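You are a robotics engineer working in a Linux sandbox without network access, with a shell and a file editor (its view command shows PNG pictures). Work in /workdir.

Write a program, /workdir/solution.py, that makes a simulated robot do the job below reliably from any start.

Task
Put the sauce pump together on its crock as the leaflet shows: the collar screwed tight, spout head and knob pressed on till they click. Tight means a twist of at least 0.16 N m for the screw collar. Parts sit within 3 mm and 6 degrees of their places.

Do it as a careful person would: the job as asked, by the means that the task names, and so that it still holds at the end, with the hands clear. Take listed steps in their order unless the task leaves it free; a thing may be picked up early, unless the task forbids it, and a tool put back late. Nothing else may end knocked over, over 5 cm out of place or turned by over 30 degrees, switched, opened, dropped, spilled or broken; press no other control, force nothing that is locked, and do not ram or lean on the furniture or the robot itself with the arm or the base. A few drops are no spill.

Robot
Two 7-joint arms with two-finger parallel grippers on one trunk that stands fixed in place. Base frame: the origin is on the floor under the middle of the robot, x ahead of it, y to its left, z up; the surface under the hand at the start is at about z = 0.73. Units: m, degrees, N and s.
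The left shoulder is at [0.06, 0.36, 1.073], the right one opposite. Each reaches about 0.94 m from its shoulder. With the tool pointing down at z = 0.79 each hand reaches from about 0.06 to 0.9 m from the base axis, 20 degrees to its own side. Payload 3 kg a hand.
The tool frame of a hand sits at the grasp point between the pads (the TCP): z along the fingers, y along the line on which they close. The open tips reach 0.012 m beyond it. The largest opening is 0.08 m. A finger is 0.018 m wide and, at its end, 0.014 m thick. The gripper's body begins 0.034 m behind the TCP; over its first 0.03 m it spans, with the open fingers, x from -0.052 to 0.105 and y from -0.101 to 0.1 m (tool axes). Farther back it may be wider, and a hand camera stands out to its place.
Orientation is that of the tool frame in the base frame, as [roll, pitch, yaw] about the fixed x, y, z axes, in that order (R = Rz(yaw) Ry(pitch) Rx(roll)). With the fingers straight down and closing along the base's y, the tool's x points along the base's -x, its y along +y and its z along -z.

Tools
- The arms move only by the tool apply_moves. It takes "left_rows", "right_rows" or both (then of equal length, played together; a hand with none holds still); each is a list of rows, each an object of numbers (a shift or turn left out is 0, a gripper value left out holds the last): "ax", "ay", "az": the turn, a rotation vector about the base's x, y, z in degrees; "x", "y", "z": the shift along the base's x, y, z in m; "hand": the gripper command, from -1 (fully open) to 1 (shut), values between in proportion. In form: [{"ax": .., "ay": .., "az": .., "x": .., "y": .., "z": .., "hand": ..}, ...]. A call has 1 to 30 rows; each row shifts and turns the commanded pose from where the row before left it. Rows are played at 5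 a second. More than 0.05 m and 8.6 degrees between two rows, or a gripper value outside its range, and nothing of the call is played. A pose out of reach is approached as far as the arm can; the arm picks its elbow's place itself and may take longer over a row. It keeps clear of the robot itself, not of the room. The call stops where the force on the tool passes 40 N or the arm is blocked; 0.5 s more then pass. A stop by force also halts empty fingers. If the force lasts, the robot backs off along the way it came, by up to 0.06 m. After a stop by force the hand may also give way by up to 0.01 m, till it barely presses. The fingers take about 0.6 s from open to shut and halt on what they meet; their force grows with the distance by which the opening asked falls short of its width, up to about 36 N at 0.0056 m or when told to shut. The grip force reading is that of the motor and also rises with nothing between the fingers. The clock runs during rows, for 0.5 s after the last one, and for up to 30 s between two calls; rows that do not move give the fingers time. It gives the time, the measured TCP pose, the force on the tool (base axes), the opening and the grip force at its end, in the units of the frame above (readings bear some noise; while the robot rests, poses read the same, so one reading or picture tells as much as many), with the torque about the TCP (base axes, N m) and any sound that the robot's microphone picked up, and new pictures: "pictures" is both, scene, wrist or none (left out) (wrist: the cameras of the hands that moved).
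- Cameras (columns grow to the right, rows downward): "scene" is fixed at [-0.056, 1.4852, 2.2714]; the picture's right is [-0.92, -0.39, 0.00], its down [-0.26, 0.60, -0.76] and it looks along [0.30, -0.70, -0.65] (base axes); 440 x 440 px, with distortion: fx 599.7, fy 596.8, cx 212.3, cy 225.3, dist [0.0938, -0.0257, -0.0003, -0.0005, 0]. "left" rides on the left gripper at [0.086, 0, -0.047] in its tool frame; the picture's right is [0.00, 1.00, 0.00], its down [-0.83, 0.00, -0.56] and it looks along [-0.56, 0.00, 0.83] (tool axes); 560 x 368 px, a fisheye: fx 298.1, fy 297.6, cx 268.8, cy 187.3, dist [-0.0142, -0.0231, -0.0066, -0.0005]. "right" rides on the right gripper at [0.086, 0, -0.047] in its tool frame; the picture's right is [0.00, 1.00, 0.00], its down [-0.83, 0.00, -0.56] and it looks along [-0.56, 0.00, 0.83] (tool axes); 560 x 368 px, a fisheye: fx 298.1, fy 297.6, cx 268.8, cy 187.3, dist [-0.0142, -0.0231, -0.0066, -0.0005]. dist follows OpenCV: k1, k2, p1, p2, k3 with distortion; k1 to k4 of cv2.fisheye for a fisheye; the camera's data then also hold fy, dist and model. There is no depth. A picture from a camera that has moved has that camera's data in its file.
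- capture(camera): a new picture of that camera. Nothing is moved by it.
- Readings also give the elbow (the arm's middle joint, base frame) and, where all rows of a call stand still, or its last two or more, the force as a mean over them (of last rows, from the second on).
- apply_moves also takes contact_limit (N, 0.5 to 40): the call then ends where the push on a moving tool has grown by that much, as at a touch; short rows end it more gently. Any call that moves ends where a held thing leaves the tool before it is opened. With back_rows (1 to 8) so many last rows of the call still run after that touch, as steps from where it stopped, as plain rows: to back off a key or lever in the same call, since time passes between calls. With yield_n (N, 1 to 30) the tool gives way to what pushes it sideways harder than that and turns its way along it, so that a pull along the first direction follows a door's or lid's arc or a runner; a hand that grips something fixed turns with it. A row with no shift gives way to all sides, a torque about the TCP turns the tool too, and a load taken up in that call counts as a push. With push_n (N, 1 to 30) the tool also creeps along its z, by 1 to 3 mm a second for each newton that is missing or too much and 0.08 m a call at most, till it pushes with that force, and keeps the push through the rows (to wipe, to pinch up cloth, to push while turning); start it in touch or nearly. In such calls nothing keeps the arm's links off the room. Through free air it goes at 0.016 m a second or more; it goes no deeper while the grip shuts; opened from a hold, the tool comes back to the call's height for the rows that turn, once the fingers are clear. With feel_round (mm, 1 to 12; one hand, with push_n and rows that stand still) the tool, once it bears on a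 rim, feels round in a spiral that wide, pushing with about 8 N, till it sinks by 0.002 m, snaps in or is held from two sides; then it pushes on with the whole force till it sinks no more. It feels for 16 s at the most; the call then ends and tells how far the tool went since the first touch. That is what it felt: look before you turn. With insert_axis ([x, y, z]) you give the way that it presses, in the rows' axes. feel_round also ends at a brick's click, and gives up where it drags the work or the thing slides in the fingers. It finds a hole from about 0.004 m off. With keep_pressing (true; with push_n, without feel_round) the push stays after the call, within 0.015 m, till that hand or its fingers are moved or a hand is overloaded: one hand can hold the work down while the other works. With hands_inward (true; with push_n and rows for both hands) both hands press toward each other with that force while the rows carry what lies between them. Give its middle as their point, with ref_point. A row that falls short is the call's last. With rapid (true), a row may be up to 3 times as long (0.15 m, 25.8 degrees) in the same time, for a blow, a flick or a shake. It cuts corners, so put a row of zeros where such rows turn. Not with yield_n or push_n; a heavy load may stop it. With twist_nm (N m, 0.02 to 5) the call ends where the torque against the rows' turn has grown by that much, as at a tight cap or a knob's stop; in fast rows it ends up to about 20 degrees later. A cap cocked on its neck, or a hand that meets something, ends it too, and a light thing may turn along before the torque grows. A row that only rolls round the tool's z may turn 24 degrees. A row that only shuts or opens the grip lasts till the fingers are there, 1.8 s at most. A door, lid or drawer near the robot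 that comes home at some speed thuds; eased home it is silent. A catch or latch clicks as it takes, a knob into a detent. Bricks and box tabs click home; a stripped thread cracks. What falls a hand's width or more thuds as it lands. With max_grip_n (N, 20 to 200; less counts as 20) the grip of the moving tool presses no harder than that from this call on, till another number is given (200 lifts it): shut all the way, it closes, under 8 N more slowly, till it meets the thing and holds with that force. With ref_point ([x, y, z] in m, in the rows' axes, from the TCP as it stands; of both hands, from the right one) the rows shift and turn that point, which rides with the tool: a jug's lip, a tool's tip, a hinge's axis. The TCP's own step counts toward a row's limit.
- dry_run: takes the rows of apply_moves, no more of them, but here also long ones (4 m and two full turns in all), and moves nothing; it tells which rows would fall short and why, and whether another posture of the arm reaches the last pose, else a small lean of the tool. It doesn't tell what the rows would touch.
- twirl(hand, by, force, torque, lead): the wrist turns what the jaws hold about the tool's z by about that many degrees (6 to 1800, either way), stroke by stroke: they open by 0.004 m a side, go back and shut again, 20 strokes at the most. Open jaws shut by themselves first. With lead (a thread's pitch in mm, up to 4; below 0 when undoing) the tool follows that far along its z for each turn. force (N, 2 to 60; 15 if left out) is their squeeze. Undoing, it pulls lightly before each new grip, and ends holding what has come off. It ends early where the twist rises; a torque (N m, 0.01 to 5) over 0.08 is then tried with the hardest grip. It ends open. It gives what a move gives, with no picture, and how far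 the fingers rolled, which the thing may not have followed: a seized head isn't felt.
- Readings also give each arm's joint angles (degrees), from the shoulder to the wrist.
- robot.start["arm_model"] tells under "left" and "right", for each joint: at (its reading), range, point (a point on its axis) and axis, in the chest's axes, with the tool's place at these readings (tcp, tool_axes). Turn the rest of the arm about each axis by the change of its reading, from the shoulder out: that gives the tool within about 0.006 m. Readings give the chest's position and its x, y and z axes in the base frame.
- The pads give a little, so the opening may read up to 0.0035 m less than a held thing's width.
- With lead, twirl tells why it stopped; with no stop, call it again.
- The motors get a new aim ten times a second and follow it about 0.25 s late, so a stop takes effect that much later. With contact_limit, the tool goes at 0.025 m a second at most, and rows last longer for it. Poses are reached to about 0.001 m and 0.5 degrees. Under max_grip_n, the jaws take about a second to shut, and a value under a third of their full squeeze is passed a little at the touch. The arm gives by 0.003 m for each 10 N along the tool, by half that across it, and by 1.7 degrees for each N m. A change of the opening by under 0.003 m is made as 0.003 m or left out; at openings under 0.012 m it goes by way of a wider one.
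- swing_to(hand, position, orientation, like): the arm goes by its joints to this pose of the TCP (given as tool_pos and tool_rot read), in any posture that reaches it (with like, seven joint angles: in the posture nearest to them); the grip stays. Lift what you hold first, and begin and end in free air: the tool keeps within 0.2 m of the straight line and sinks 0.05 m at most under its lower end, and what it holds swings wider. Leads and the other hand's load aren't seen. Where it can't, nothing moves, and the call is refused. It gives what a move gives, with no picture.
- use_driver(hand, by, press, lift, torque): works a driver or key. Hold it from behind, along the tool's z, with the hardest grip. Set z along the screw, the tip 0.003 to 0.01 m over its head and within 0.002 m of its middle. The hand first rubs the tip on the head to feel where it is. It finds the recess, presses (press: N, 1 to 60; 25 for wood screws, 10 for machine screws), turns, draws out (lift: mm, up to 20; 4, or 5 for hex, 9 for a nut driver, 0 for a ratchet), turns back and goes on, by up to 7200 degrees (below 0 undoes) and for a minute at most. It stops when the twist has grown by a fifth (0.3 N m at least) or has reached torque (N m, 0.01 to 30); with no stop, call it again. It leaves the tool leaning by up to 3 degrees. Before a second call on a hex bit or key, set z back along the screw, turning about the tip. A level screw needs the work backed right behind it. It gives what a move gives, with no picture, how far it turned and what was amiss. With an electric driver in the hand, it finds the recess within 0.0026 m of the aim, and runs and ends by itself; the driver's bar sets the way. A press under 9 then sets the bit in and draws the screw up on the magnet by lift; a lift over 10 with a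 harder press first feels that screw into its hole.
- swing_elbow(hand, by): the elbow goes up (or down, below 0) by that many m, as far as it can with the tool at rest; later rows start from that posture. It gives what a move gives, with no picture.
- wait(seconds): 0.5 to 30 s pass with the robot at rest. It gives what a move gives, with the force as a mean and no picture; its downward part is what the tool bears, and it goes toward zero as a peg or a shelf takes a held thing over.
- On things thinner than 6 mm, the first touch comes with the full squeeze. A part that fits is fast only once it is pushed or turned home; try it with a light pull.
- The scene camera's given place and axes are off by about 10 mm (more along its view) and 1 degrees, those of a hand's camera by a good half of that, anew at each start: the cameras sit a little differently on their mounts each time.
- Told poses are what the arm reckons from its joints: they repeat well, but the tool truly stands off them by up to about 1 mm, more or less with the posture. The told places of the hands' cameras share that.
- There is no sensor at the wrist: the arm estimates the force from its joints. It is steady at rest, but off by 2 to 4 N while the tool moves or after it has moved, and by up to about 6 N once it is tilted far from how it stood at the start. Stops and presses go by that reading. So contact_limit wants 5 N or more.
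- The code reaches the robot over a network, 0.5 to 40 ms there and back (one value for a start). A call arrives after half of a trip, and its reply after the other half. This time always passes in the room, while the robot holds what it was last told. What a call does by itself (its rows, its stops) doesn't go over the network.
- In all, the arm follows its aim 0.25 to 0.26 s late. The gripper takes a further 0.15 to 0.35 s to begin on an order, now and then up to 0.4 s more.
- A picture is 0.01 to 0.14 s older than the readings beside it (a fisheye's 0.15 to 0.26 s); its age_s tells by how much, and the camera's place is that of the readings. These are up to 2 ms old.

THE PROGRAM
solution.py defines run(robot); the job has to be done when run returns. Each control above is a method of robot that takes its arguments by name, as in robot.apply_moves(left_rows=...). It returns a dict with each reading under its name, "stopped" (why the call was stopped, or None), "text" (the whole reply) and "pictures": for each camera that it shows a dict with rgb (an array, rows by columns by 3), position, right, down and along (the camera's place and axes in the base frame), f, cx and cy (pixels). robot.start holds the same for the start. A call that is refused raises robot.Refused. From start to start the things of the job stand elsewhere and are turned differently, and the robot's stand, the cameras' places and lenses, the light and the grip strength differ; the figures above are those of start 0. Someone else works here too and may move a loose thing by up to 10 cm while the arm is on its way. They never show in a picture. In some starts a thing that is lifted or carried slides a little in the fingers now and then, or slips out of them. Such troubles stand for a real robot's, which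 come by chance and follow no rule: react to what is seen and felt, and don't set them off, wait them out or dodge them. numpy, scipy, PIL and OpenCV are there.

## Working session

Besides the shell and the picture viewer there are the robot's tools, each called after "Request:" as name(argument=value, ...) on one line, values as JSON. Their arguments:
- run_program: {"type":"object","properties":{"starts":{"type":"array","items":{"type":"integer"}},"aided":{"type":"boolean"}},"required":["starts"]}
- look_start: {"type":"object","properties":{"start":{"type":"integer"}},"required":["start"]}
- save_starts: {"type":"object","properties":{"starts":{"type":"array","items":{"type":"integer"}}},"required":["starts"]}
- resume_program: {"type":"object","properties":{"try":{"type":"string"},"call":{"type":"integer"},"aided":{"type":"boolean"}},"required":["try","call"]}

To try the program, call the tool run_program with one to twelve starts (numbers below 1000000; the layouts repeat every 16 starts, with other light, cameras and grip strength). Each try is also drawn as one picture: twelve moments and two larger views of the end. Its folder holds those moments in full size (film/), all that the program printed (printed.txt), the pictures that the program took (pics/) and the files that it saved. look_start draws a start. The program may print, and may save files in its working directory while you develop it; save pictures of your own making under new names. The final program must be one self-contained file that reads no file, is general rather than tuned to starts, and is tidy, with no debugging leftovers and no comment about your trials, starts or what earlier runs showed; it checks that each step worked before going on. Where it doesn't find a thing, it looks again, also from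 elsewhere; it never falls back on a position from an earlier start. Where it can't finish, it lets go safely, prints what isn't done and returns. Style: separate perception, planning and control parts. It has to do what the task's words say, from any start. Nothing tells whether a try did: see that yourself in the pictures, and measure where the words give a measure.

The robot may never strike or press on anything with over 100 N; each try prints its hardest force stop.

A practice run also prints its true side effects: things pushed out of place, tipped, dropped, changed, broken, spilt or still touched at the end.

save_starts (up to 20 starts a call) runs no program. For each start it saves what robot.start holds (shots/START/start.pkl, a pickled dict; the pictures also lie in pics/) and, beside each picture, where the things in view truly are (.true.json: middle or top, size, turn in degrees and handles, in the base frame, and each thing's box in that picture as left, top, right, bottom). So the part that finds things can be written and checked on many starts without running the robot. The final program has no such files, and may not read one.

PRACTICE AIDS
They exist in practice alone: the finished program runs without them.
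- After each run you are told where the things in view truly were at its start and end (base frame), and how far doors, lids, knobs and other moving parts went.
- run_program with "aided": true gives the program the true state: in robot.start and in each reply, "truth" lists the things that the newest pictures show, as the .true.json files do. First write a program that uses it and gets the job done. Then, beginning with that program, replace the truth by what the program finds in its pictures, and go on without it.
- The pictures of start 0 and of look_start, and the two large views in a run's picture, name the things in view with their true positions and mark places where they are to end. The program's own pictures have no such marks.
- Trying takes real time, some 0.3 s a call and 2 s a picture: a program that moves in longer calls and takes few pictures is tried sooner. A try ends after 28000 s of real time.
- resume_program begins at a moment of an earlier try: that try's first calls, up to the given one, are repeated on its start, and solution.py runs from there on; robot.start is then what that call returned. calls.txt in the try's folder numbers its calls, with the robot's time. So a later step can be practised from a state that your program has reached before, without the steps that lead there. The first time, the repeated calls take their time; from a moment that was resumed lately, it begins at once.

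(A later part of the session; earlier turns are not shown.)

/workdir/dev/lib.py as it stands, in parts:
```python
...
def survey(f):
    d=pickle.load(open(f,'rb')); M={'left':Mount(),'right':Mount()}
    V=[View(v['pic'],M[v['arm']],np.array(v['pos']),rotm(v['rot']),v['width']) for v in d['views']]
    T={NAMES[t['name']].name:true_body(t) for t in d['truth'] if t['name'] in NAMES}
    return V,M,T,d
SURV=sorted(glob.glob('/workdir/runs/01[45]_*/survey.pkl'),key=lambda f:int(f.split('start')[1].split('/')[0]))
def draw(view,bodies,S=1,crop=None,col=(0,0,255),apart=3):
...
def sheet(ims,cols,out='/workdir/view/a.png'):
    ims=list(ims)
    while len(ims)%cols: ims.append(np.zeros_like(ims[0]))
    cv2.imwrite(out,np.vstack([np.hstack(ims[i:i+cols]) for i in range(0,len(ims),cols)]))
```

```bash
cd /workdir; cat src/c_perc.py
```

```text
# ======================================================================================
# Perception
# ======================================================================================

def finger_boxes(opening):
    """The two fingers as boxes ((x0, x1), (y0, y1), (z0, z1)) in the tool frame."""
    half = opening / 2
    sizes = ((0.009, 0.015, -0.010, 0.012), (0.010, 0.022, -0.020, -0.010), (0.011, 0.027, -0.034, -0.020))
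    return [((-x, x), (sign * half, sign * (half + thick)), (z0, z1))
            for sign in (-1, 1) for x, thick, z0, z1 in sizes]


@dataclass
class Mount:
    """How a wrist camera truly sits: shift and turn (radians) from its told place, in its own axes."""
    error: np.ndarray = field(default_factory=lambda: np.zeros(6))
    spread: np.ndarray = field(default_factory=lambda: np.array([0.005] * 3 + [0.015] * 3))
    table_hue: np.ndarray = None


class View:
    """One wrist picture, with its camera and the edge field that the shapes are matched against."""

    def __init__(self, picture, mount, tool_pos, tool_rot, opening):
        self.mount, self.tool_pos, self.tool_rot, self.opening = mount, tool_pos, tool_rot, opening
        self.told_eye = np.array(picture["position"], float)
        self.told_axes = Rotation.from_matrix([picture[k] for k in ("right", "down", "along")]).as_matrix()
        self.focal = np.array([picture["f"], picture["fy"]], np.float32)
        self.centre = np.array([picture["cx"], picture["cy"]], np.float32)
        self.lens = [float(k) for k in picture["dist"]]
        self.rgb = cv2.GaussianBlur(np.asarray(picture["rgb"], np.float32), (0, 0), 0.8)
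        self.tone = np.sqrt(self.rgb + 4)
        red, green, blue = np.log(cv2.GaussianBlur(self.rgb, (0, 0), 0.8) + 8).transpose(2, 0, 1)
        self.hue = np.dstack([green - (red + blue) / 2, red - blue])
        gx, gy = (cv2.Scharr(self.tone, -1, *order) / 32 for order in ((1, 0), (0, 1)))
        xx, yy, xy = (cv2.GaussianBlur(p.sum(2), (0, 0), 0.6) for p in (gx * gx, gy * gy, gx * gy))
        self.faint = max(0.10, 2.5 * float(np.sqrt(np.percentile(xx + yy, 30))))
        self.directions = np.dstack([xx - yy, 2 * xy]) / (xx + yy + self.faint ** 2)[..., None]
        self.update()

    def update(self):
        """Takes over the mount's present calibration."""
        self.eye = self.told_eye + self.mount.error[:3] @ self.told_axes
        self.axes = Rotation.from_rotvec(self.mount.error[3:]).as_matrix().T @ self.told_axes
        rows, columns = np.indices(self.rgb.shape[:2])
        usable = (np.hypot(columns - self.centre[0], rows - self.centre[1]) < 280) & (rows < 335)
        usable = np.pad(usable[2:-2, 2:-2], 2).astype(np.uint8)
        margin = 0.001 + self.mount.spread[:3].max()
        for box in finger_boxes(self.opening):
            corners = itertools.product(*[(min(side) - margin, max(side) + margin) for side in box])
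            self.blank(usable, self.tool_pos + np.array(list(corners)) @ self.tool_rot.T)
        self.usable = usable

    def blank(self, mask, points):
        cv2.fillConvexPoly(mask, cv2.convexHull(np.round(self.project(points)).astype(np.int32)), 0)

    def project(self, points):
        q = (points - self.eye.astype(points.dtype)) @ self.axes.T.astype(points.dtype)
        r = np.hypot(q[..., 0], q[..., 1]) + 1e-9
        angle = np.minimum(np.arctan2(r, q[..., 2]), 1.3)
        a2, (k1, k2, k3, k4) = angle * angle, self.lens
        scale = angle * (1 + a2 * (k1 + a2 * (k2 + a2 * (k3 + a2 * k4)))) / r
        return q[..., :2] * scale[..., None] * self.focal + self.centre

    def edges_of(self, body, pixels_apart, round_only=False, hiders=()):
        """The body's visible edge points, with their pixels and their normals in the picture."""
        step = pixels_apart * np.linalg.norm(body.at(body.shape.height / 2) - self.eye) / self.focal[0]
        points, tangents = body.outline(self.eye, step, round_only)
        self._ids = body.shape._ids  # DEV
        for other in hiders:
            if other is not body:
                seen = ~other.hides(self.eye, points)
                points, tangents = points[seen], tangents[seen]
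                self._ids = self._ids[seen]  # DEV
        pixels = self.project(points)
        along = unit(self.project(points + 1e-4 * tangents) - pixels)
        return points, pixels, along[:, ::-1] * [1, -1]

    def field(self, covered=()):
        """Edge directions and a weight for each pixel, without those that the given bodies cover."""
        usable = self.usable.copy()
        for body in covered:
            for piece in body.shape.hull:
                self.blank(usable, Body(Shape("", tubes=((0.0,) + piece,)), body.pos, body.rot).surface())
        return np.dstack([self.directions, np.ones_like(usable)]) * usable[..., None]


def sample(image, pixels, mode=cv2.INTER_LINEAR):
    """The image's values at an array of pixels with two leading dimensions; zero outside."""
    return cv2.remap(image, np.ascontiguousarray(pixels, np.float32), None, mode)


def votes(body, views, fields, shifts, pixels_apart=3, round_only=False, hiders=()):
    """Per view and shift of the body: the edge points that the picture bears out, and those it can judge."""
    agreeing, judged = np.zeros((2, len(views), len(shifts)))
    for i, (view, edge_field) in enumerate(zip(views, fields)):
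        points, _, normals = view.edges_of(body, pixels_apart, round_only, hiders)
        if len(points):
            seen = sample(edge_field, view.project((points + shifts[:, None]).astype(np.float32)))
            agreeing[i] = seen[..., 0] @ (normals[:, 0] ** 2 - normals[:, 1] ** 2)
            agreeing[i] += seen[..., 1] @ (2 * normals.prod(1))
            judged[i] = 0.92 * seen[..., 2].sum(1) + 0.08 * len(points)
    return agreeing, judged


def match(body, views, fields=None, shifts=np.zeros((1, 3)), **options):
    """For each shift of the body, how well its edges agree with the pictures (0 to 1)."""
    agreeing, judged = votes(body, views, fields or [view.field() for view in views], shifts, **options)
    return agreeing.sum(0) / (judged.sum(0) + 1)


def scan(body, views, fields, area, slack=0.0, round_only=False, cell=0.003, tile=20):
    """Tries the body all over an area ((x0, x1), (y0, y1)); gives the best places with their scores."""
    xs, ys = (np.arange(low, high, cell) for low, high in area)
    agreeing, judged = np.zeros((2, len(views), len(xs), len(ys)))
    for i, j in itertools.product(range(0, len(xs), tile), range(0, len(ys), tile)):
        grid = np.stack(np.meshgrid(xs[i:i + tile], ys[j:j + tile], body.pos[2], indexing="ij"), -1)[:, :, 0]
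        middle = Body(body.shape, grid.mean((0, 1)), body.rot)
        counts = votes(middle, views, fields, grid.reshape(-1, 3) - middle.pos, 6, round_only)
        for total, count in zip((agreeing, judged), counts):
            total[:, i:i + tile, j:j + tile] = count.reshape(len(views), *grid.shape[:2])
    if slack:
        width = 1 + 2 * round(slack / cell)
        agreeing = ndimage.uniform_filter(ndimage.maximum_filter(agreeing, (1, width, width)), (1, width, width))
    score = agreeing.sum(0) / (judged.sum(0) + 1)
    peaks = np.argwhere(score == ndimage.maximum_filter(score, 7))
    peaks = sorted(peaks, key=lambda peak: -score[tuple(peak)])[:6]
    return [(score[i, j], Body(body.shape, np.array([xs[i], ys[j], body.pos[2]]), body.rot)) for i, j in peaks]


def edge_offsets(view, body, reach, hiders):
    """Searches across the body's edges for the picture's; gives the points, normals and offsets found."""
    points, pixels, normals = view.edges_of(body, 3, hiders=hiders)
    if not len(points):
        return points, normals, np.zeros(0), 0
    steps = np.arange(-reach - 0.5, reach + 0.6, 0.25)
    lines = pixels[:, None] + steps[:, None] * normals[:, None]
    across, along = 0.6 * normals[:, None], 0.6 * normals[:, None, ::-1] * [1, -1]

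    def change(offset):
        ahead, behind = (sample(view.tone, lines + s * offset, cv2.INTER_CUBIC) for s in (1, -1))
        return np.linalg.norm(ahead - behind, axis=2) / 1.2

    slope, skew = change(across), change(along)
    before, here, after = slope[:, :-2], slope[:, 1:-1], slope[:, 2:]
    merit = (here >= before) * (here > after) * (here > view.faint) * (here > 1.5 * skew[:, 1:-1])
    merit = merit * np.sqrt(here) * np.exp(-0.7 * (steps[1:-1] / reach) ** 2)
    pick = (np.arange(len(points)), merit.argmax(1))
    bend = before[pick] - 2 * here[pick] + after[pick] - 1e-9
    offsets = steps[1:-1][pick[1]] + 0.125 * (before[pick] - after[pick]) / bend
    judged = sample(view.usable, lines, cv2.INTER_NEAREST).min(1) > 0
    found = judged & (merit[pick] > 0)
    view._ids = view._ids[found]  # DEV
    return points[found], normals[found], offsets[found], judged.sum()


def quality(body, views, hiders=()):
    """The share of the body's visible edges that lie sharply on edges of the pictures."""
    results = [edge_offsets(view, body, 2, hiders) for view in views]
    return sum(np.exp(-(r[2] / 1.1) ** 2).sum() for r in results) / (sum(r[3] for r in results) + 10)


def warmth(body, views, hiders=()):
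    """How much redder than the table the body looks."""
    values = []
    for view in views:
        points = np.array([middle for middle, _, _ in body.beads()])
        points = points[~np.any([other.hides(view.eye, points) for other in hiders if other is not body]
                                + [np.zeros(len(points), bool)], 0)]
        if len(points):
            pixels = view.project(points)[None]
            seen = sample(view.usable, pixels, cv2.INTER_NEAREST) > 0
            values.extend(sample(view.hue, pixels)[seen][:, 1] - view.mount.table_hue[1])
    return float(np.median(values)) if values else 0.0


@dataclass
class Unknown:
    """A body to be fitted, with how far it may shift and turn (radians) along the given axes."""
    body: Body
    spread: np.ndarray
    axes: np.ndarray = field(default_factory=lambda: np.eye(3))
    pivot: np.ndarray = None


def standing(body, lift=0.0003):
    """A body that may slide and spin on its support."""
    spin = 0.3 if body.shape.spout else 1e-4
    return Unknown(body, np.array([0.02, 0.02, lift, 1e-4, 1e-4, spin]))


def fit(unknowns, views, reaches, hiders=(), calibrate=False):
    """Moves the bodies, and on request the cameras' mounts, till the edges lie on the pictures'."""
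    mounts = list({id(view.mount): view.mount for view in views}.values()) if calibrate else []
    spread = np.concatenate([u.spread for u in unknowns] + [m.spread for m in mounts])
    hiders = [u.body for u in unknowns] + list(hiders)
    pivots = [u.body.pos.copy() if u.pivot is None else u.pivot.copy() for u in unknowns]
    moved = np.zeros(len(spread))
    for reach in reaches:
        blocks, offsets = [], []
        for view, (i, unknown) in itertools.product(views, enumerate(unknowns)):
            points, normals, found, _ = edge_offsets(view, unknown.body, reach, hiders)
            pixels = view.project(points)
            slope = np.stack([((view.project(points + 1e-5 * e) - pixels) * normals).sum(1) / 1e-5
                              for e in np.eye(3)], 1)
            block = np.zeros((len(points), len(spread)))
            block[:, 6 * i:6 * i + 6] = np.hstack([slope @ unknown.axes,
                                                   np.cross(points - pivots[i], slope) @ unknown.axes])
            for j, mount in enumerate(mounts, len(unknowns)):
                if mount is view.mount:
                    block[:, 6 * j:6 * j + 6] = -np.hstack([slope @ view.axes.T,
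                                                            np.cross(points - view.eye, slope) @ view.axes.T])
            blocks.append(block)
            offsets.append(found)
        jacobian, offsets = np.vstack(blocks), np.concatenate(offsets)
        step = np.zeros(len(spread))
        for _ in range(4):
            weight = 0.5 / (1 + ((offsets - jacobian @ step) / max(0.5, reach / 3)) ** 2)
            information = (jacobian.T * weight) @ jacobian + np.diag(spread ** -2)
            step = np.linalg.solve(information, (jacobian.T * weight) @ offsets - moved / spread ** 2)
        moved += step
        for unknown, pivot, change in zip(unknowns, pivots, step.reshape(-1, 6)):
            shift, rotation = unknown.axes @ change[:3], Rotation.from_rotvec(unknown.axes @ change[3:]).as_matrix()
            after = unknown.body.turned(rotation, pivot).shifted(shift)
            unknown.body.pos, unknown.body.rot = after.pos, after.rot
            pivot += shift
        for mount, change in zip(mounts, step.reshape(-1, 6)[len(unknowns):]):
            mount.error = mount.error + change
        for view in views if calibrate else ():
            view.update()
    return np.sqrt(np.diag(np.linalg.inv(information))).reshape(-1, 6)


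def table_grid(area, cell):
    return np.stack(np.meshgrid(*(np.arange(low, high, cell) for low, high in area), TABLE, indexing="ij"), -1)[:, :, 0]


def learn_table_hue(mount, views):
    """The table's colour as this camera sees it: the commonest in the middle of the work area."""
    grid, hues = table_grid(((0.5, 0.8), (-0.22, 0.22)), 0.006), []
    for view in views:
        if view.mount is mount:
            pixels = view.project(grid)
            fair = (sample(view.usable, pixels, cv2.INTER_NEAREST) > 0) & (sample(view.rgb, pixels).max(2) < 248)
            hues.append(sample(view.hue, pixels)[fair])
    mount.table_hue = np.median(np.vstack(hues), 0)
```

```bash
cd /workdir; cat dev/lib.py dev/cal.py dev/t6.py dev/e13.py dev/base.py dev/q.py
```

```text
import sys,glob,pickle,time,os
import numpy as np, cv2
ns={'__name__':'sol'}
import types
mod=types.ModuleType('sol'); sys.modules['sol']=mod
src=''.join(open(f).read() for f in sorted(glob.glob('/workdir/src/[a-y]_*.py')))
open('/tmp/sol_cat.py','w').write(src)
exec(compile(src,'/tmp/sol_cat.py','exec'),mod.__dict__)
globals().update({k:v for k,v in mod.__dict__.items() if not k.startswith('__')})
NAMES={'sauce crock':CROCK,'crock lid':LID,'pump barrel':BARREL,'valve ball':BALL,'pump spring':SPRING,'pump plunger':PLUNGER,'screw collar':COLLAR,'spout head':HEAD,'push knob':KNOB}
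def true_body(t):
    s=NAMES[t['name']]; p=np.array([*t['centre'][:2],t['foot_top_z'][0]]); R=turn('z',t['yaw']-90)
    if s is HEAD: p-=0.0325*R[:,0]
    return Body(s,p,R)
def rotm(r): return Rotation.from_euler('xyz',r,degrees=True).as_matrix()
def survey(f):
    d=pickle.load(open(f,'rb')); M={'left':Mount(),'right':Mount()}
    V=[View(v['pic'],M[v['arm']],np.array(v['pos']),rotm(v['rot']),v['width']) for v in d['views']]
    T={NAMES[t['name']].name:true_body(t) for t in d['truth'] if t['name'] in NAMES}
    return V,M,T,d
SURV=sorted(glob.glob('/workdir/runs/01[45]_*/survey.pkl'),key=lambda f:int(f.split('start')[1].split('/')[0]))
def draw(view,bodies,S=1,crop=None,col=(0,0,255),apart=3):
    im=cv2.resize(np.clip(view.rgb,0,255).astype('u1')[...,::-1],None,fx=S,fy=S,interpolation=cv2.INTER_CUBIC)
    m=cv2.resize(view.usable,None,fx=S,fy=S,interpolation=cv2.INTER_NEAREST); e=cv2.morphologyEx(m,cv2.MORPH_GRADIENT,np.ones((2,2)))>0; im[e]=(255,128,0)
    for b in bodies:
        for u in view.edges_of(b,apart,hiders=bodies)[1]:
            x,y=((u+.5)*S).astype(int)
            if 0<=x<im.shape[1] and 0<=y<im.shape[0]: im[y:y+1+(S>2),x:x+1+(S>2)]=col
    if crop is not None:
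        x0,y0,x1,y1=[int(c*S) for c in crop]; im=cv2.copyMakeBorder(im,600,600,600,600,0)[y0+600:y1+600,x0+600:x1+600]
    return np.ascontiguousarray(im[::-1,::-1])
def sheet(ims,cols,out='/workdir/view/a.png'):
    ims=list(ims)
    while len(ims)%cols: ims.append(np.zeros_like(ims[0]))
    cv2.imwrite(out,np.vstack([np.hstack(ims[i:i+cols]) for i in range(0,len(ims),cols)]))
from lib import *
def calibrated(f):
    V,M,T,d=survey(f)
    B={n:Body(b.shape,b.pos.copy(),b.rot.copy()) for n,b in T.items()}
    fit([standing(B[n]) for n in ('crock','lid','collar')],V,(12,10,8,6,4,3,2),calibrate=True)
    fit([standing(b) for n,b in B.items()],V,(3,2,1.5,1.5),calibrate=True)
    for m in M.values(): m.spread=np.array([.001]*3+[.003]*3)
    for v in V: v.update()
    return V,M,T,B,d
_c=calibrated
def calibrated(f):
    r=_c(f)
    for m in r[1].values(): learn_table_hue(m,r[0])
    return r
from cal import *
AREA=((0.44,0.93),(-0.42,0.44))
for f in SURV[int(sys.argv[1])::2]:
    V,M,T,_,d=calibrated(f); t0=time.time(); out=f.split('/')[-2][4:]; B={}
    for s in SHAPES:
        F=[v.field(B.values()) for v in V]; H=list(B.values())
        r=scan(Body(s,TABLE*UP),V,F,AREA,round_only=True); rr=[]
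        for sc,b in r:
            if s.spout:
                b=max((b.spun(a) for a in range(0,360,5)),key=lambda c:match(c,V,F,pixels_apart=6)[0])
            fit([standing(b)],V,(3,2,1.5),hiders=H); rr.append((quality(b,V,H),warmth(b,V,H),b))
        rr.sort(key=lambda t:-t[0])
        near=[x for x in rr if np.linalg.norm(x[2].pos-T[s.name].pos)<0.01]; B[s.name]=near[0][2]
        far=[x for x in rr if np.linalg.norm(x[2].pos-T[s.name].pos)>0.01]
        out+=f" {s.name[:4]} {near[0][0]*100:.0f}w{near[0][1]*100:.0f}/{far[0][0]*100:.0f}w{far[0][1]*100:.0f}"
        if s is BALL: out+=' '+' '.join(f"{x[0]*100:.0f}w{x[1]*100:.0f}" for x in far[1:4])
    print(out,flush=True)
import numpy as np, pickle, cv2
from scipy.spatial.transform import Rotation as Rot
DOWN=np.diag([-1.,1.,-1.])
def tool(yaw,tilt): return Rot.from_euler('ZY',[yaw,tilt],degrees=True).as_matrix()@DOWN
def run(robot):
    last=dict(robot.start); out=[]; truth={}
    def note(r):
        for t in r.get('truth') or []: truth[(t['name'],tuple(t['centre']))]=t
    note(last)
    st={h:[0.,0.] for h in ('left','right')}
    def go(h,p,yaw,tilt):
        p0=np.array(last[h+'_tool_pos']); R0=Rot.from_euler('xyz',last[h+'_tool_rot'],degrees=True).as_matrix()
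        y0,t0=st[h]; d=np.array(p)-p0
        n=int(np.ceil(max(np.linalg.norm(d)/0.045,np.hypot(yaw-y0,tilt-t0)/8,1))); rows=[]
        for i in range(1,n+1):
            R=tool(y0+(yaw-y0)*i/n,t0+(tilt-t0)*i/n); w=Rot.from_matrix(R@R0.T).as_rotvec(degrees=True); R0=R
            rows.append(dict(zip(('x','y','z','ax','ay','az'),map(float,np.r_[d/n,w]))))
        rows+=[{'x':0.}]*2
        for i in range(0,len(rows),30):
            r=robot.apply_moves(**{h+'_rows':rows[i:i+30]}); last.update(r)
            if r['stopped'] or 'reach' in r['text']: print(h,p,yaw,r['text'][:150])
        st[h]=[yaw,tilt]
    go('right',[0.40,-0.48,1.05],0,0)
    for h,s in (('left',1),('right',-1)):
        for x,y,yaw,tilt in [(0.52,0.24,0,10),(0.72,0.14,0,0),(0.66,0.26,-90,0),(0.76,0.24,-150,0),(0.52,0.0,0,10),(0.66,0.02,80,0)]:
            go(h,[x,s*y,1.0],s*yaw,tilt)
            r=robot.capture(camera=h); note(r)
            out.append(dict(arm=h,pic=r['pictures'][h],pos=last[h+'_tool_pos'],rot=last[h+'_tool_rot'],width=last[h+'_grip_width'],joints=last[h+'_joint angles'],truth=r.get('truth')))
        if h=='left': go(h,[0.40,0.48,1.05],0,0)
    pickle.dump(dict(views=out,truth=list(truth.values()),start=robot.start),open('survey.pkl','wb'))
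    print([ (round(v['joints'][6])) for v in out])
import numpy as np, cv2, pickle, time
from scipy.spatial.transform import Rotation as Rot
def Rz(d): return Rot.from_euler('z',d,degrees=True).as_matrix()
def Ry(d): return Rot.from_euler('y',d,degrees=True).as_matrix()
def Rx(d): return Rot.from_euler('x',d,degrees=True).as_matrix()
DOWN=np.diag([-1.,1.,-1.])
CAMP=np.array([0.086,0,-0.047])
class Bot:
    def __init__(s,robot):
        s.r=robot; s.last=robot.start; s.n=0; s.truth=robot.start.get('truth')
    def pos(s,h): return np.array(s.last[h+'_tool_pos'])
    def rot(s,h): return Rot.from_euler('xyz',s.last[h+'_tool_rot'],degrees=True).as_matrix()
    def upd(s,r):
        s.last={**s.last,**r}
        if r.get('truth'): s.truth=r['truth']
        return r
    def rows(s,h,rows,**k):
        return s.upd(s.r.apply_moves(**{h+'_rows':rows},**k))
    def move(s,h,p=None,R=None,step=0.04,astep=8,hand=None,hold=0,**k):
        p0=s.pos(h);R0=s.rot(h)
        d=np.zeros(3) if p is None else np.array(p)-p0
        w=np.zeros(3) if R is None else Rot.from_matrix(R@R0.T).as_rotvec(degrees=True)
        n=max(1,int(np.ceil(max(np.linalg.norm(d)/step,np.linalg.norm(w)/astep))))
        row=dict(x=d[0]/n,y=d[1]/n,z=d[2]/n,ax=w[0]/n,ay=w[1]/n,az=w[2]/n)
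        row={a:float(b) for a,b in row.items()}
        if hand is not None: row['hand']=hand
        rows=[dict(row) for _ in range(n)]+[{'x':0.0} for _ in range(hold)]
        for i in range(0,len(rows),30):
            r=s.rows(h,rows[i:i+30],**k)
            if r['stopped']: print('STOP',r['stopped']); break
        return r
    def grip(s,h,w,**k):
        return s.rows(h,[{'hand':float(1-2*w/0.08)}],**k)
    def snap(s,h,name=None):
        r=s.r.capture(camera=h)
        if r.get('truth'): s.truth=r['truth']
        p=r['pictures'][h]
        if name:
            pickle.dump(dict(pic=p,pos=s.pos(h) if h!='scene' else None,rot=s.rot(h) if h!='scene' else None,truth=r.get('truth'),width=s.last.get(h+'_grip_width')),open(name+'.pkl','wb'))
            cv2.imwrite(name+'.png',p['rgb'][...,::-1])
        return p
    def show(s,h,tag=''):
        l=s.last
        print(tag,l['time_s'],'pos',l[h+'_tool_pos'],'rot',l[h+'_tool_rot'],'F',l[h+'_force'],'T',l[h+'_ft_torque'],'w',l[h+'_grip_width'],l[h+'_grip_force'],'stop',str(l.get('stopped'))[:20])
    def cam_to(s,h,c,R,**k):
        return s.move(h,np.array(c)-R@CAMP,R,**k)
SH={'left':np.array([0.06,0.36,1.073]),'right':np.array([0.06,-0.36,1.073])}
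def boxpts(x,y,z,s=0.01):
    g=[np.linspace(a,b,max(2,int(np.ceil((b-a)/s))+1)) for a,b in (x,y,z)]
    return np.stack(np.meshgrid(*g),-1).reshape(-1,3)
def handpts(w):
    return np.vstack([boxpts((-.022,.022),(-.102,.102),(-.06,-.034)),boxpts((.07,.112),(-.016,.016),(-.07,-.034)),boxpts((-.056,-.03),(-.018,.018),(-.07,-.04)),
      boxpts((-.009,.009),(w/2,w/2+.015),(-.01,.012)),boxpts((-.009,.009),(-w/2-.015,-w/2),(-.01,.012)),
      boxpts((-.011,.011),(w/2,w/2+.027),(-.034,-.015)),boxpts((-.011,.011),(-w/2-.027,-w/2),(-.034,-.015))])
class Q(Bot):
    def __init__(s,robot):
        super().__init__(robot)
        s.cmd={h:[s.pos(h),s.yawof(h)] for h in SH}; s.T={}; s.merge()
    def yawof(s,h):
        R=s.rot(h)@DOWN.T; y=np.degrees(np.arctan2(R[1,0],R[0,0])); p=s.pos(h)-SH[h]; az=np.degrees(np.arctan2(p[1],p[0]))
        q7=s.last[h+'_joint angles'][6]; e=az+q7 if h=='left' else az-q7
        return y+360*round((e-y)/360)
    def merge(s):
        for t in s.truth: s.T[t['name']]=t
    def sync(s,h): s.cmd[h]=[s.pos(h),s.yawof(h)]
    def go(s,h,p=None,yaw=None,step=0.04,hold=0,z=None,**k):
        p0,y0=s.cmd[h]; p=p0.copy() if p is None else np.array(p,float); yaw=y0 if yaw is None else yaw
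        if z is not None: p=np.array([p[0],p[1],z])
        d=p-p0; n=max(1,int(np.ceil(max(np.linalg.norm(d)/step,abs(yaw-y0)/8))))
        rows=[dict(x=float(d[0]/n),y=float(d[1]/n),z=float(d[2]/n),az=float((yaw-y0)/n)) for _ in range(n)]+[{'x':0}]*hold
        s.cmd[h]=[p,yaw]
        for i in range(0,len(rows),30):
            r=s.rows(h,rows[i:i+30],**k)
            ex=s.extra(r)
            if r['stopped'] or ex: print('   >>',[e[:70] for e in ex])
            if r['stopped'] or any('reach' in e for e in ex): s.sync(h); break
        return r
    def extra(s,r):
        return [l for l in r['text'].split('\n') if not l.startswith(('time_s','left_','right_','chest')) and 'joints allow' not in l]
    def clear(s,p,yaw,w,skip):
        P=handpts(w)@(Rz(yaw)@DOWN).T+p; c=1
        for n,t in s.T.items():
            if n in skip or n=='leaflet': continue
            r=max(t['size'][:2])/2; d=np.hypot(*(P[:,:2]-t['centre'][:2]).T)-r
            c=min(c,np.maximum(d,P[:,2]-t['foot_top_z'][1]).min())
        return c
    def hub(s,n):
        t=s.T[n]; c=np.array(t['centre'][:2])
        if n=='spout head': a=np.radians(t['yaw']-90); c=c-0.0325*np.array([np.cos(a),np.sin(a)])
        return c
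    def pick(s,h,n,z,w,zup,yaws=None,grip=None):
        c=s.hub(n); p=np.r_[c,z]; az=np.degrees(np.arctan2(*(p-SH[h])[1::-1]))
        yaws=np.arange(-90,91,10)+az if yaws is None else yaws
        cl=[min(s.clear(p,y,w,[n]),0.015)-abs(y-az)*1e-5 for y in yaws]; yaw=yaws[int(np.argmax(cl))]
        print('PICK',n,h,'yaw',yaw,'clear',max(cl))
        s.go(h,z=max(s.cmd[h][0][2],0.96)); s.grip(h,w); s.go(h,p,yaw,z=0.96); s.go(h,p,z=z+0.04); s.snap(h,n.split()[-1]+'_pre')
        s.go(h,p,step=0.01); s.show(h)
        s.rows(h,[{'hand':1}],max_grip_n=grip or 200); s.show(h,'gripped')
        s.go(h,z=z+0.02,step=0.01); s.go(h,z=zup,hold=1); s.show(h,'lifted'); s.snap(h,n.split()[-1]+'_held')
        del s.T[n]
    def tell(s,h,name,tag):
        s.snap(h,tag)
        for t in s.truth:
            if t['name'] in name: print('    TRUE',t['name'],t['centre'],t['yaw'],t['tilt'],t['foot_top_z'])
    def park(s,h):
        s.go(h,z=max(1.0,s.cmd[h][0][2])); s.go(h,[0.40,0.45 if h=='left' else -0.45,1.05],0)
    def lower(s,h,z,lim=8,step=0.003):
        r=s.go(h,z=z,step=step,contact_limit=lim); s.show(h,'lowered'); return r
```

```bash
cd /workdir; cat dev/dims.py dev/table.py; cat dev/e11.py dev/e12.py; cat runs/012_start13/printed.txt | cut -c1-200 | head -60
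```

```text
from lib import *
import collections
def curve_stats(pairs,reach=2.5):
    """pairs: (view, body, hiders). Per rim: radial and axial residual in mm."""
    acc=collections.defaultdict(list)
    for v,b,hid in pairs:
        allp=v.edges_of(b,3,hiders=hid); ids0=v._ids.copy(); ok=sample(v.usable,allp[1][None],cv2.INTER_NEAREST)[0]>0 if len(ids0) else []
        P,n,o,_=edge_offsets(v,b,reach,hid)
        if not len(P): continue
        ids=v._ids; px=v.project(P); L=b.local(P)
        rad=unit(L*[1,1,0])@b.rot.T; r=np.hypot(L[:,0],L[:,1])
        g=lambda d:((v.project(P+1e-5*d)-px)*n).sum(1)/1e-5
        gr,gz=g(rad),g(b.axis); gy=g(np.sign(L[:,1:2])*b.rot[:,1])
        for i in np.unique(ids0):
            m=ids==i
            acc[(b.shape.name,i)].append((np.c_[gr[m],gz[m],gy[m],o[m],r[m],L[m,2]],((ids0==i)&ok).sum()))
    for (n,i),a in sorted(acc.items()):
        A=np.vstack([x for x,_ in a]); tot=sum(t for _,t in a)
        if len(A)<10: continue
        rim=A[:,5].std()<1e-5; spout=A[:,4].std()>0.005
        J=A[:,[2,1]] if spout else A[:,:2] if rim else A[:,:1]
        x=np.zeros(J.shape[1])
        for _ in range(6):
            w=1/(1+((A[:,3]-J@x)/0.5)**2); x=np.linalg.solve((J.T*w)@J+np.eye(len(x))*1e5,(J.T*w)@A[:,3])
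        print(f"{n:10s} {i:2d} {'rim' if rim else 'spout' if spout else 'wall'} r={A[:,4].mean()*1e3:5.1f} z={A[:,5].mean()*1e3:5.1f} n={len(A):4d} found={len(A)/tot:.2f} d={np.round(x*1e3,2)} res={np.median(abs(A[:,3]-J@x)):.2f}")
def regrid(b,views,r=0.005,spins=(0,),ro=False):
    F=[v.field() for v in views]; g=np.arange(-r,r+1e-9,0.0005); S=np.array([[x,y,0] for x in g for y in g])
    sc=[(match(b.spun(a),views,F,S,round_only=ro),a) for a in spins]; s,a=max(sc,key=lambda t:t[0].max())
    c=b.spun(a).shifted(S[s.argmax()]); b.pos,b.rot=c.pos,c.rot; return s.max(),a,S[s.argmax()]
if __name__=='__main__':
    B,C,V=pickle.load(open('/tmp/s0.pkl','rb'))
    B={n:Body([s for s in SHAPES if s.name==n][0],b.pos,b.rot) for n,b in B.items() if n!='barrel'}
    hv=[C['head%d'%i] for i in range(3)]
    print(regrid(B['spout head'],hv,spins=range(-6,7,2)))
    C=list(C.values())
    fit([standing(b,1e-5) for n,b in B.items() if n not in('spring',)],C,(2,2,1.5,1.5),calibrate=True)
    curve_stats([(v,b,list(B.values())) for v in C for n,b in B.items() if n!='spring' and np.linalg.norm(b.pos-v.eye)<0.28])
import json,pickle,glob
names=["sauce crock","crock lid","pump barrel","valve ball","pump spring","pump plunger","screw collar","spout head","push knob","small parts board"]
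for s in range(16):
    T={}
    for c in ('left','right','scene'):
        for t in json.load(open(f'shots/{s}/pics/000_{c}.true.json'))['things']:
            T[t['name']]=t
    st=pickle.load(open(f'shots/{s}/start.pkl','rb'))
    print('START',s,st['left_tool_pos'],st['left_tool_rot'],st['right_tool_pos'],st['right_tool_rot'],st['chest position'])
    for n in names:
        if n in T: t=T[n]; print('   ',n,t['centre'],t['size'],t['yaw'],t['tilt'],t['foot_top_z'])
    print('    others',[ (n,T[n]['centre'][:2]) for n in T if n not in names])
def run(robot):
    b=Q(robot); h='left'
    b.go(h,z=1.0); b.snap(h); b.merge()
    C=np.array([0.601,0.1305])
    b.go(h,[0.69,0,1.0],0); b.snap(h); b.merge()
    b.pick(h,'spout head',0.752,0.05,0.99,yaws=[-5])
    b.go(h,np.r_[C,0.99],-112); b.go(h,z=0.955,hold=1); b.tell(h,['spout head','pump plunger'],'head_over')
    r=b.lower(h,0.90); b.tell(h,['spout head','pump plunger'],'head_touch')
    for f in (8,12,16,20,25,30):
        r=b.rows(h,[{'x':0}]*6,push_n=f,keep_pressing=True); b.show(h,f'push {f} '+str(b.extra(r))); b.tell(h,['spout head','pump plunger'],'head_p%d'%f)
        if 'click' in r['text']: break
    b.grip(h,0.05); b.sync(h); b.go(h,z=1.0);  b.tell(h,['spout head','pump plunger'],'head_done')
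    b.go(h,[0.54,0.238,1.0],0); b.snap(h); b.merge()
    b.pick(h,'push knob',0.744,0.06,1.0)
    b.go(h,np.r_[C,1.0],0); b.go(h,z=0.97,hold=1); b.tell(h,['spout head','push knob'],'knob_over')
    r=b.lower(h,0.90); b.tell(h,['spout head','push knob'],'knob_touch')
    for f in (8,12,16,20,25,30):
        r=b.rows(h,[{'x':0}]*6,push_n=f,keep_pressing=True); b.show(h,f'push {f} '+str(b.extra(r))); b.tell(h,['spout head','push knob'],'knob_p%d'%f)
        if 'click' in r['text']: break
    b.grip(h,0.06); b.sync(h); b.go(h,z=1.02);  b.tell(h,['spout head','push knob'],'knob_done')
    b.park(h)
def run(robot):
    b=Q(robot); h='left'
    b.go(h,z=1.0); b.snap(h); b.merge()
    C=np.array([0.6012,0.1305])
    b.go(h,[0.69,0,1.0],0); b.snap(h); b.merge()
    b.pick(h,'spout head',0.747,0.05,0.99,yaws=[-5])
    N=['spout head','pump plunger','push knob']
    def fix(z,C):
        e=np.r_[C-b.pos(h)[:2],0]; b.go(h,b.cmd[h][0]+e,z=z,step=0.005,hold=1); b.show(h,'fixed')
    b.go(h,np.r_[C,0.99],-112); b.go(h,z=0.965,hold=1); b.tell(h,N,'head_over'); b.merge()
    off=b.hub('spout head')-b.pos(h)[:2]; print('off',off)
    fix(0.945,C-off);  b.tell(h,N,'head_over')
    r=b.lower(h,0.90); b.tell(h,N,'head_touch')
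    for f in (8,12,16,20,25,30):
        r=b.rows(h,[{'x':0}]*6,push_n=f,keep_pressing=True); b.show(h,f'push {f} '+str(b.extra(r))); b.tell(h,N,'head_p%d'%f)
        if 'heard' in r['text']: break
    r=b.rows(h,[{'x':0}]*6,push_n=1,keep_pressing=True); b.show(h,'eased');b.tell(h,N,'head_e')
    b.grip(h,0.05); b.sync(h); b.go(h,z=1.0);  b.tell(h,N,'head_done')
    b.go(h,[0.54,0.238,1.0],0); b.snap(h); b.merge()
    b.pick(h,'push knob',0.744,0.06,1.0)
    b.go(h,np.r_[C,1.0],-112); b.go(h,z=0.98,hold=1); b.tell(h,N,'knob_over'); b.merge()
    off=b.hub('push knob')-b.pos(h)[:2]; print('off',off)
    fix(0.962,b.hub('spout head')-off)
    r=b.lower(h,0.90); b.tell(h,N,'knob_touch')
    for f in (8,12,16,20,25,30):
        r=b.rows(h,[{'x':0}]*6,push_n=f,keep_pressing=True); b.show(h,f'push {f} '+str(b.extra(r))); b.tell(h,N,'knob_p%d'%f)
        if 'heard' in r['text']: break
    r=b.rows(h,[{'x':0}]*6,push_n=1,keep_pressing=True); b.show(h,'eased');b.tell(h,N,'knob_e')
    b.grip(h,0.06); b.sync(h); b.go(h,z=1.02);  b.tell(h,N,'knob_done')
    robot.wait(seconds=20); b.tell(h,N,'knob_done2')
PICK spout head left yaw -5 clear 0.01474594929705434
 377.2 pos [0.6967, -0.0155, 0.7518] rot [179.9, 0.2, 175.2] F [-3.2, -2.5, 0.4] T [0.21, -0.18, 0.0] w 0.0504 0.0 stop None
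gripped 378.3 pos [0.6966, -0.0155, 0.7519] rot [179.9, 0.2, 175.2] F [-2.8, -2.4, 0.8] T [0.19, -0.14, 0.0] w 0.033 44.1 stop None
lifted 381.4 pos [0.6963, -0.015, 0.99] rot [179.9, 0.1, 175.2] F [-1.4, -1.1, -0.7] T [0.17, -0.14, -0.03] w 0.033 43.8 stop None
    TRUE pump plunger [0.601, 0.13, 0.874] -85.0 0 [0.83, 0.918]
    TRUE spout head [0.588, 0.098, 0.95] -21.0 0 [0.932, 0.968]
   >> ['stopped in row 8 (left hand): the force on the tool changed by as much']
lowered 388.0 pos [0.6011, 0.1289, 0.9399] rot [-179.9, 0.2, 68.3] F [-0.3, -1.5, -0.5] T [0.15, 0.1, 0.03] w 0.033 44.0 stop stopped in row 8 (le
    TRUE pump plunger [0.601, 0.13, 0.874] -85.0 0 [0.83, 0.918]
    TRUE spout head [0.589, 0.098, 0.935] -21.0 0 [0.917, 0.953]
push 8 [] 389.7 pos [0.6006, 0.1289, 0.9399] rot [179.9, 0.1, 68.3] F [-1.0, -1.4, 6.7] T [0.26, -0.1, 0.04] w 0.033 43.8 stop None
    TRUE pump plunger [0.601, 0.13, 0.874] -85.0 0 [0.83, 0.918]
    TRUE spout head [0.589, 0.098, 0.935] -21.0 0 [0.917, 0.953]
push 12 [] 391.5 pos [0.6014, 0.1288, 0.9397] rot [179.9, 0.0, 68.3] F [-2.6, -0.9, 11.6] T [0.26, -0.1, 0.0] w 0.033 44.3 stop None
    TRUE pump plunger [0.601, 0.13, 0.874] -85.0 0 [0.83, 0.918]
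    TRUE spout head [0.589, 0.098, 0.935] -21.0 0 [0.917, 0.953]
push 16 [] 393.3 pos [0.6013, 0.1287, 0.9396] rot [179.8, 0.0, 68.3] F [-2.4, 0.1, 15.7] T [0.17, -0.11, -0.01] w 0.033 43.9 stop None
    TRUE pump plunger [0.601, 0.13, 0.874] -85.0 0 [0.83, 0.918]
    TRUE spout head [0.589, 0.097, 0.935] -21.0 1 [0.917, 0.953]
push 20 [] 395.1 pos [0.6013, 0.1285, 0.9395] rot [179.7, -0.1, 68.3] F [-3.2, 0.5, 19.6] T [0.21, -0.1, 0.0] w 0.033 44.0 stop None
    TRUE pump plunger [0.602, 0.13, 0.874] -85.0 0 [0.83, 0.918]
    TRUE spout head [0.589, 0.097, 0.935] -21.0 1 [0.916, 0.953]
push 25 [] 396.8 pos [0.6013, 0.1278, 0.9323] rot [179.6, 0.5, 68.2] F [-5.0, 0.3, 21.5] T [0.14, -0.01, 0.04] w 0.033 44.3 stop None
    TRUE pump plunger [0.602, 0.13, 0.874] -85.0 1 [0.83, 0.918]
    TRUE spout head [0.59, 0.097, 0.921] -20.0 15 [0.891, 0.95]
push 30 [] 398.6 pos [0.6014, 0.1279, 0.9322] rot [179.4, 0.5, 68.2] F [-5.7, 0.0, 29.4] T [0.13, 0.0, 0.05] w 0.033 43.9 stop None
    TRUE pump plunger [0.602, 0.13, 0.874] -85.0 1 [0.83, 0.918]
    TRUE spout head [0.59, 0.097, 0.921] -20.0 15 [0.891, 0.95]
    TRUE pump plunger [0.601, 0.131, 0.874] -85.0 0 [0.83, 0.918]
    TRUE spout head [0.591, 0.099, 0.928] -19.0 4 [0.907, 0.949]
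PICK push knob left yaw -24.31793136312794 clear 0.0149
 410.6 pos [0.5378, 0.2379, 0.7438] rot [179.9, 0.1, 155.7] F [-2.8, -2.1, 0.8] T [0.25, -0.19, -0.11] w 0.0601 0.1 stop None
gripped 412.4 pos [0.5377, 0.2379, 0.7437] rot [179.9, 0.1, 155.7] F [-2.8, -2.2, 0.6] T [0.24, -0.19, -0.11] w 0.0387 44.1 stop None
lifted 415.5 pos [0.5379, 0.2374, 0.9998] rot [179.8, 0.4, 155.6] F [-0.6, -2.2, -0.3] T [0.24, -0.06, -0.14] w 0.0387 44.0 stop None
    TRUE spout head [0.591, 0.099, 0.928] -19.0 4 [0.907, 0.949]
    TRUE push knob [0.601, 0.131, 0.966] 141.0 0 [0.956, 0.976]
   >> ['stopped in row 9 (left hand): the force on the tool changed by as much']
lowered 420.2 pos [0.6013, 0.1302, 0.952] rot [179.9, 0.2, 179.8] F [-1.7, -0.7, -0.4] T [0.1, -0.09, 0.01] w 0.0387 44.2 stop stopped in row 9 (le
    TRUE spout head [0.591, 0.1, 0.928] -19.0 0 [0.911, 0.946]
    TRUE push knob [0.602, 0.13, 0.948] 141.0 0 [0.938, 0.958]
push 8 [] 422.0 pos [0.6015, 0.1303, 0.9515] rot [179.9, 0.4, 179.8] F [-2.2, -0.7, 7.5] T [0.14, -0.21, 0.0] w 0.0387 43.6 stop None
    TRUE spout head [0.591, 0.1, 0.928] -19.0 0 [0.91, 0.946]
    TRUE push knob [0.602, 0.13, 0.948] 141.0 0 [0.938, 0.958]
push 12 [] 423.7 pos [0.6015, 0.1303, 0.951] rot [179.9, 0.5, 179.8] F [-1.9, -0.3, 11.9] T [0.09, -0.18, 0.0] w 0.0387 43.7 stop None
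    TRUE spout head [0.591, 0.1, 0.928] -19.0 0 [0.91, 0.945]
    TRUE push knob [0.602, 0.13, 0.947] 141.0 0 [0.937, 0.958]
push 16 [] 425.5 pos [0.6022, 0.1303, 0.9503] rot [179.9, 0.6, 179.8] F [-1.2, -1.2, 14.6] T [0.19, -0.03, 0.04] w 0.0387 44.2 stop None
    TRUE spout head [0.592, 0.1, 0.927] -19.0 0 [0.909, 0.945]
    TRUE push knob [0.602, 0.13, 0.947] 141.0 0 [0.936, 0.957]
push 20 ['heard: snap, snap'] 427.3 pos [0.6018, 0.1299, 0.9456] rot [179.8, 0.6, 179.8] F [-4.8, 0.7, 19.4] T [0.21, -0.24, 0.09] w 0.0387 43.7 stop None
    TRUE spout head [0.592, 0.1, 0.923] -19.0 0 [0.906, 0.941]
    TRUE push knob [0.602, 0.13, 0.942] 140.0 0 [0.932, 0.952]
push 25 [] 429.1 pos [0.6023, 0.13, 0.9454] rot [179.9, 0.9, 179.8] F [-5.2, 1.2, 24.8] T [0.11, -0.28, 0.11] w 0.0387 43.7 stop None
    TRUE spout head [0.592, 0.1, 0.923] -19.0 1 [0.906, 0.941]
    TRUE push knob [0.603, 0.13, 0.942] 140.0 1 [0.932, 0.952]
push 30 [] 430.8 pos [0.603, 0.1298, 0.9445] rot [179.9, 1.1, 179.8] F [-5.4, 1.5, 29.7] T [0.17, -0.28, 0.06] w 0.0387 44.0 stop None
    TRUE spout head [0.592, 0.1, 0.923] -19.0 1 [0.905, 0.941]
    TRUE push knob [0.603, 0.13, 0.942] 140.0 1 [0.931, 0.952]
    TRUE spout head [0.591, 0.1, 0.922] -19.0 5 [0.9, 0.943]
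    TRUE push knob [0.601, 0.128, 0.943] 140.0 5 [0.931, 0.955]
```

View /workdir/start0/pics/000_scene.png

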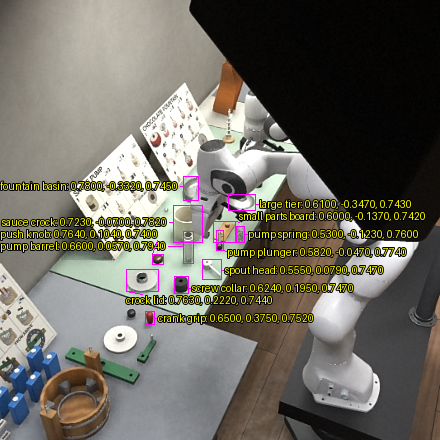

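View /workdir/start0/pics/000_left.png

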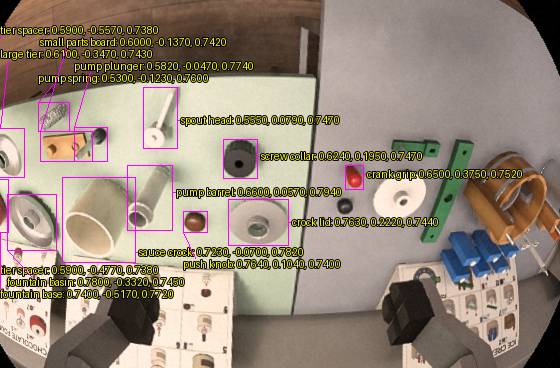

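```bash
cd /workdir/dev; cat > t8.py <<'E'
from lib import *
V,M,T,d=survey(SURV[int(sys.argv[1])])
sheet([draw(v,[]) for v in V[:3]+V[4:5]+V[6:8]],2)
for t in d['truth']: print(t['name'],t['centre'],t['size'],t['yaw'],t['foot_top_z'])
print({k:(v if k not in('pictures','arm_model','text','truth') else None) for k,v in d['start'].items()})
print(d['start']['arm_model'])
E
python t8.py 4 | cut -c1-1800
```

```text
sauce crock [0.771, 0.049, 0.782] [0.106, 0.106, 0.105] -94.0 [0.73, 0.835]
crock lid [0.739, 0.22, 0.744] [0.108, 0.108, 0.028] 179.0 [0.73, 0.758]
pump barrel [0.627, 0.016, 0.794] [0.039, 0.039, 0.127] -49.0 [0.73, 0.857]
valve ball [0.547, 0.209, 0.739] [0.018, 0.018, 0.018] 166.0 [0.73, 0.748]
pump spring [0.673, 0.085, 0.76] [0.025, 0.025, 0.06] -51.0 [0.73, 0.79]
pump plunger [0.601, 0.087, 0.774] [0.026, 0.026, 0.088] 45.0 [0.73, 0.818]
screw collar [0.607, 0.254, 0.747] [0.051, 0.051, 0.035] 103.0 [0.73, 0.765]
spout head [0.766, -0.087, 0.747] [0.034, 0.099, 0.035] -59.0 [0.73, 0.765]
push knob [0.639, 0.324, 0.74] [0.04, 0.04, 0.02] 13.0 [0.73, 0.75]
small parts board [0.6, -0.088, 0.742] [0.11, 0.048, 0.024] -90.0 [0.73, 0.754]
large tier [0.61, -0.297, 0.743] [0.11, 0.11, 0.027] -90.0 [0.73, 0.757]
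fountain basin [0.78, -0.283, 0.745] [0.161, 0.161, 0.03] -90.0 [0.73, 0.76]
tier spacer [0.59, -0.428, 0.738] [0.044, 0.044, 0.016] -90.0 [0.73, 0.746]
crank grip [0.65, 0.425, 0.752] [0.025, 0.025, 0.045] -90.0 [0.73, 0.775]
fountain base [0.74, -0.467, 0.772] [0.14, 0.14, 0.084] -90.0 [0.73, 0.814]
leaflet [0.976, 0.004, 0.863] [0.42, 0.193, 0.265] -89.0 [0.73, 0.995]
tier spacer [0.59, -0.508, 0.738] [0.044, 0.044, 0.016] -90.0 [0.73, 0.746]
crank nut [0.72, 0.425, 0.741] [0.028, 0.028, 0.023] -90.0 [0.73, 0.753]
churn crank [0.6, 0.535, 0.753] [0.088, 0.026, 0.046] -90.0 [0.73, 0.776]
can lid [0.7, 0.53, 0.743] [0.106, 0.106, 0.027] -90.0 [0.73, 0.757]
leaflet [0.989, -0.467, 0.863] [0.42, 0.193, 0.265] -90.0 [0.73, 0.995]
{'stopped': None, 'text': None, 'time_s': 0.0, 'left_tool_pos': [0.4694, 0.2627, 1.0823], 'left_tool_rot': [-180.0, -0.1, 180.0], 'left_force': [0.0, 0.0, 0.0], 'left_ft_torque': [0.0, 0.0, 0.0], 'left_grip_width': 0.08, 'left_grip_force': 0.1, 'left_joint angles': [5.1, -22.8, 7.7, 140.5, 3.4, 62.2, 10.6], 'left_elbow': [0.012, 0.353, 1.3961], 'right_tool_pos': [0.639, -0.1626, 1.0416], 'right_tool_rot': [-180.0, 0.0, -180.0], 'right_force': [0.0, 0.0, 0.0], 'right_ft_torque': [0.0, 0.0, 0.0], 'right_grip_width': 0.08, 'right_grip_force': 0.0, 'right_joint angles': [13.7, 12.4, 5.5, 106.8, -1.3, 60.8, 19.7], 'right_elbow': [0.202, -0.317, 1.3641], 'chest position': [-0.0001, -0.0001, 1.073], 'chest axes': [[1.0, 0.0, 0.0], [0.0, 1.0, 0.0], [0.0, 0.0, 1.0]], 'truth': None, 'pictures': None, 'arm_model': None}
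{'left': {'at': [5.09, -22.78, 7.68, 140.49, 3.35, 62.2, 10.57], 'range': [[-164.0, 164.0], [-99.0, 99.0], [-164.0, 164.0], [6.0, 174.0], [-164.0, 164.0], [-33.0, 179.0], [-209.0, 119.0]], 'point': [[0.06, 0.36, 0.0], [0.06, 0.36, 0.0], [-0.0619, 0.3708, 0.2913], [0.0122, 0.3532, 0.323], [0.3829, 0.2789, 0.2165], [0.3829, 0.2789, 0.2165], [0.4693, 0.2627, 0.1094]], 'axis': [[0.0, 0.0, -1.0], [0.0887, 0.9961, 0.0], [0.3857, -0.0343, -0.922], [0.2105, 0.9762, 0.0517], [-0.8691, 0.1627, 0.4671], [0.184, 0.9829, 0.0], [0.0009, -0.0001, 1.0]], 'slides': [False, False, False, False, False, False, False], 'tcp': [0.4692, 0.2627, 0.0094], 'tool_axes': [[-1.0, 0.0005, 0.0009], [0.0005, 1.0, 0.0001], [-0.0009, 0.0001, -1.0]]}, 'right': {'at': [13.7, 12.42, 5.5, 106.83, -1.33, 60.78, 19.71], 'range': [[-164.0, 164.0], [-99.0, 99.0], [-164.0, 164.0], [6.0, 174.0], [-164.0, 164.0], [-33.0, 179.0], [-209.0, 119.0]], 'point': [[0.06, -0.36, 0.0], [0.06, -0.36, 0.0], [0.126, -0.3439, 0.3086], [0.2021, -0.3172, 0.2909], [0.5562, -0.1923, 0.1756], [0.5562, -0.1923, 0.1756], [0.639, -0.1626, 0.0687]], 'axis': [[0.0, 0.0, 1.0], [-0.2369, 0.9715, 0.0], [0.209, 0.051, 0.9766], [-0.3267, 0.9449, 0.0206], [0.8217, 0.2947, -0.4878], [-0.3374, 0.9414, 0.0003], [0.0002, 0.0004, -1.0]], 'slides': [False, False, False, False, False, False, False], 'tcp': [0.639, -0.1625, -0.0313], 'tool_axes': [[-1.0, -0.0002, -0.0002], [-0.0002, 1.0, 0.0004], [0.0002, 0.0004, -1.0]]}}
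```

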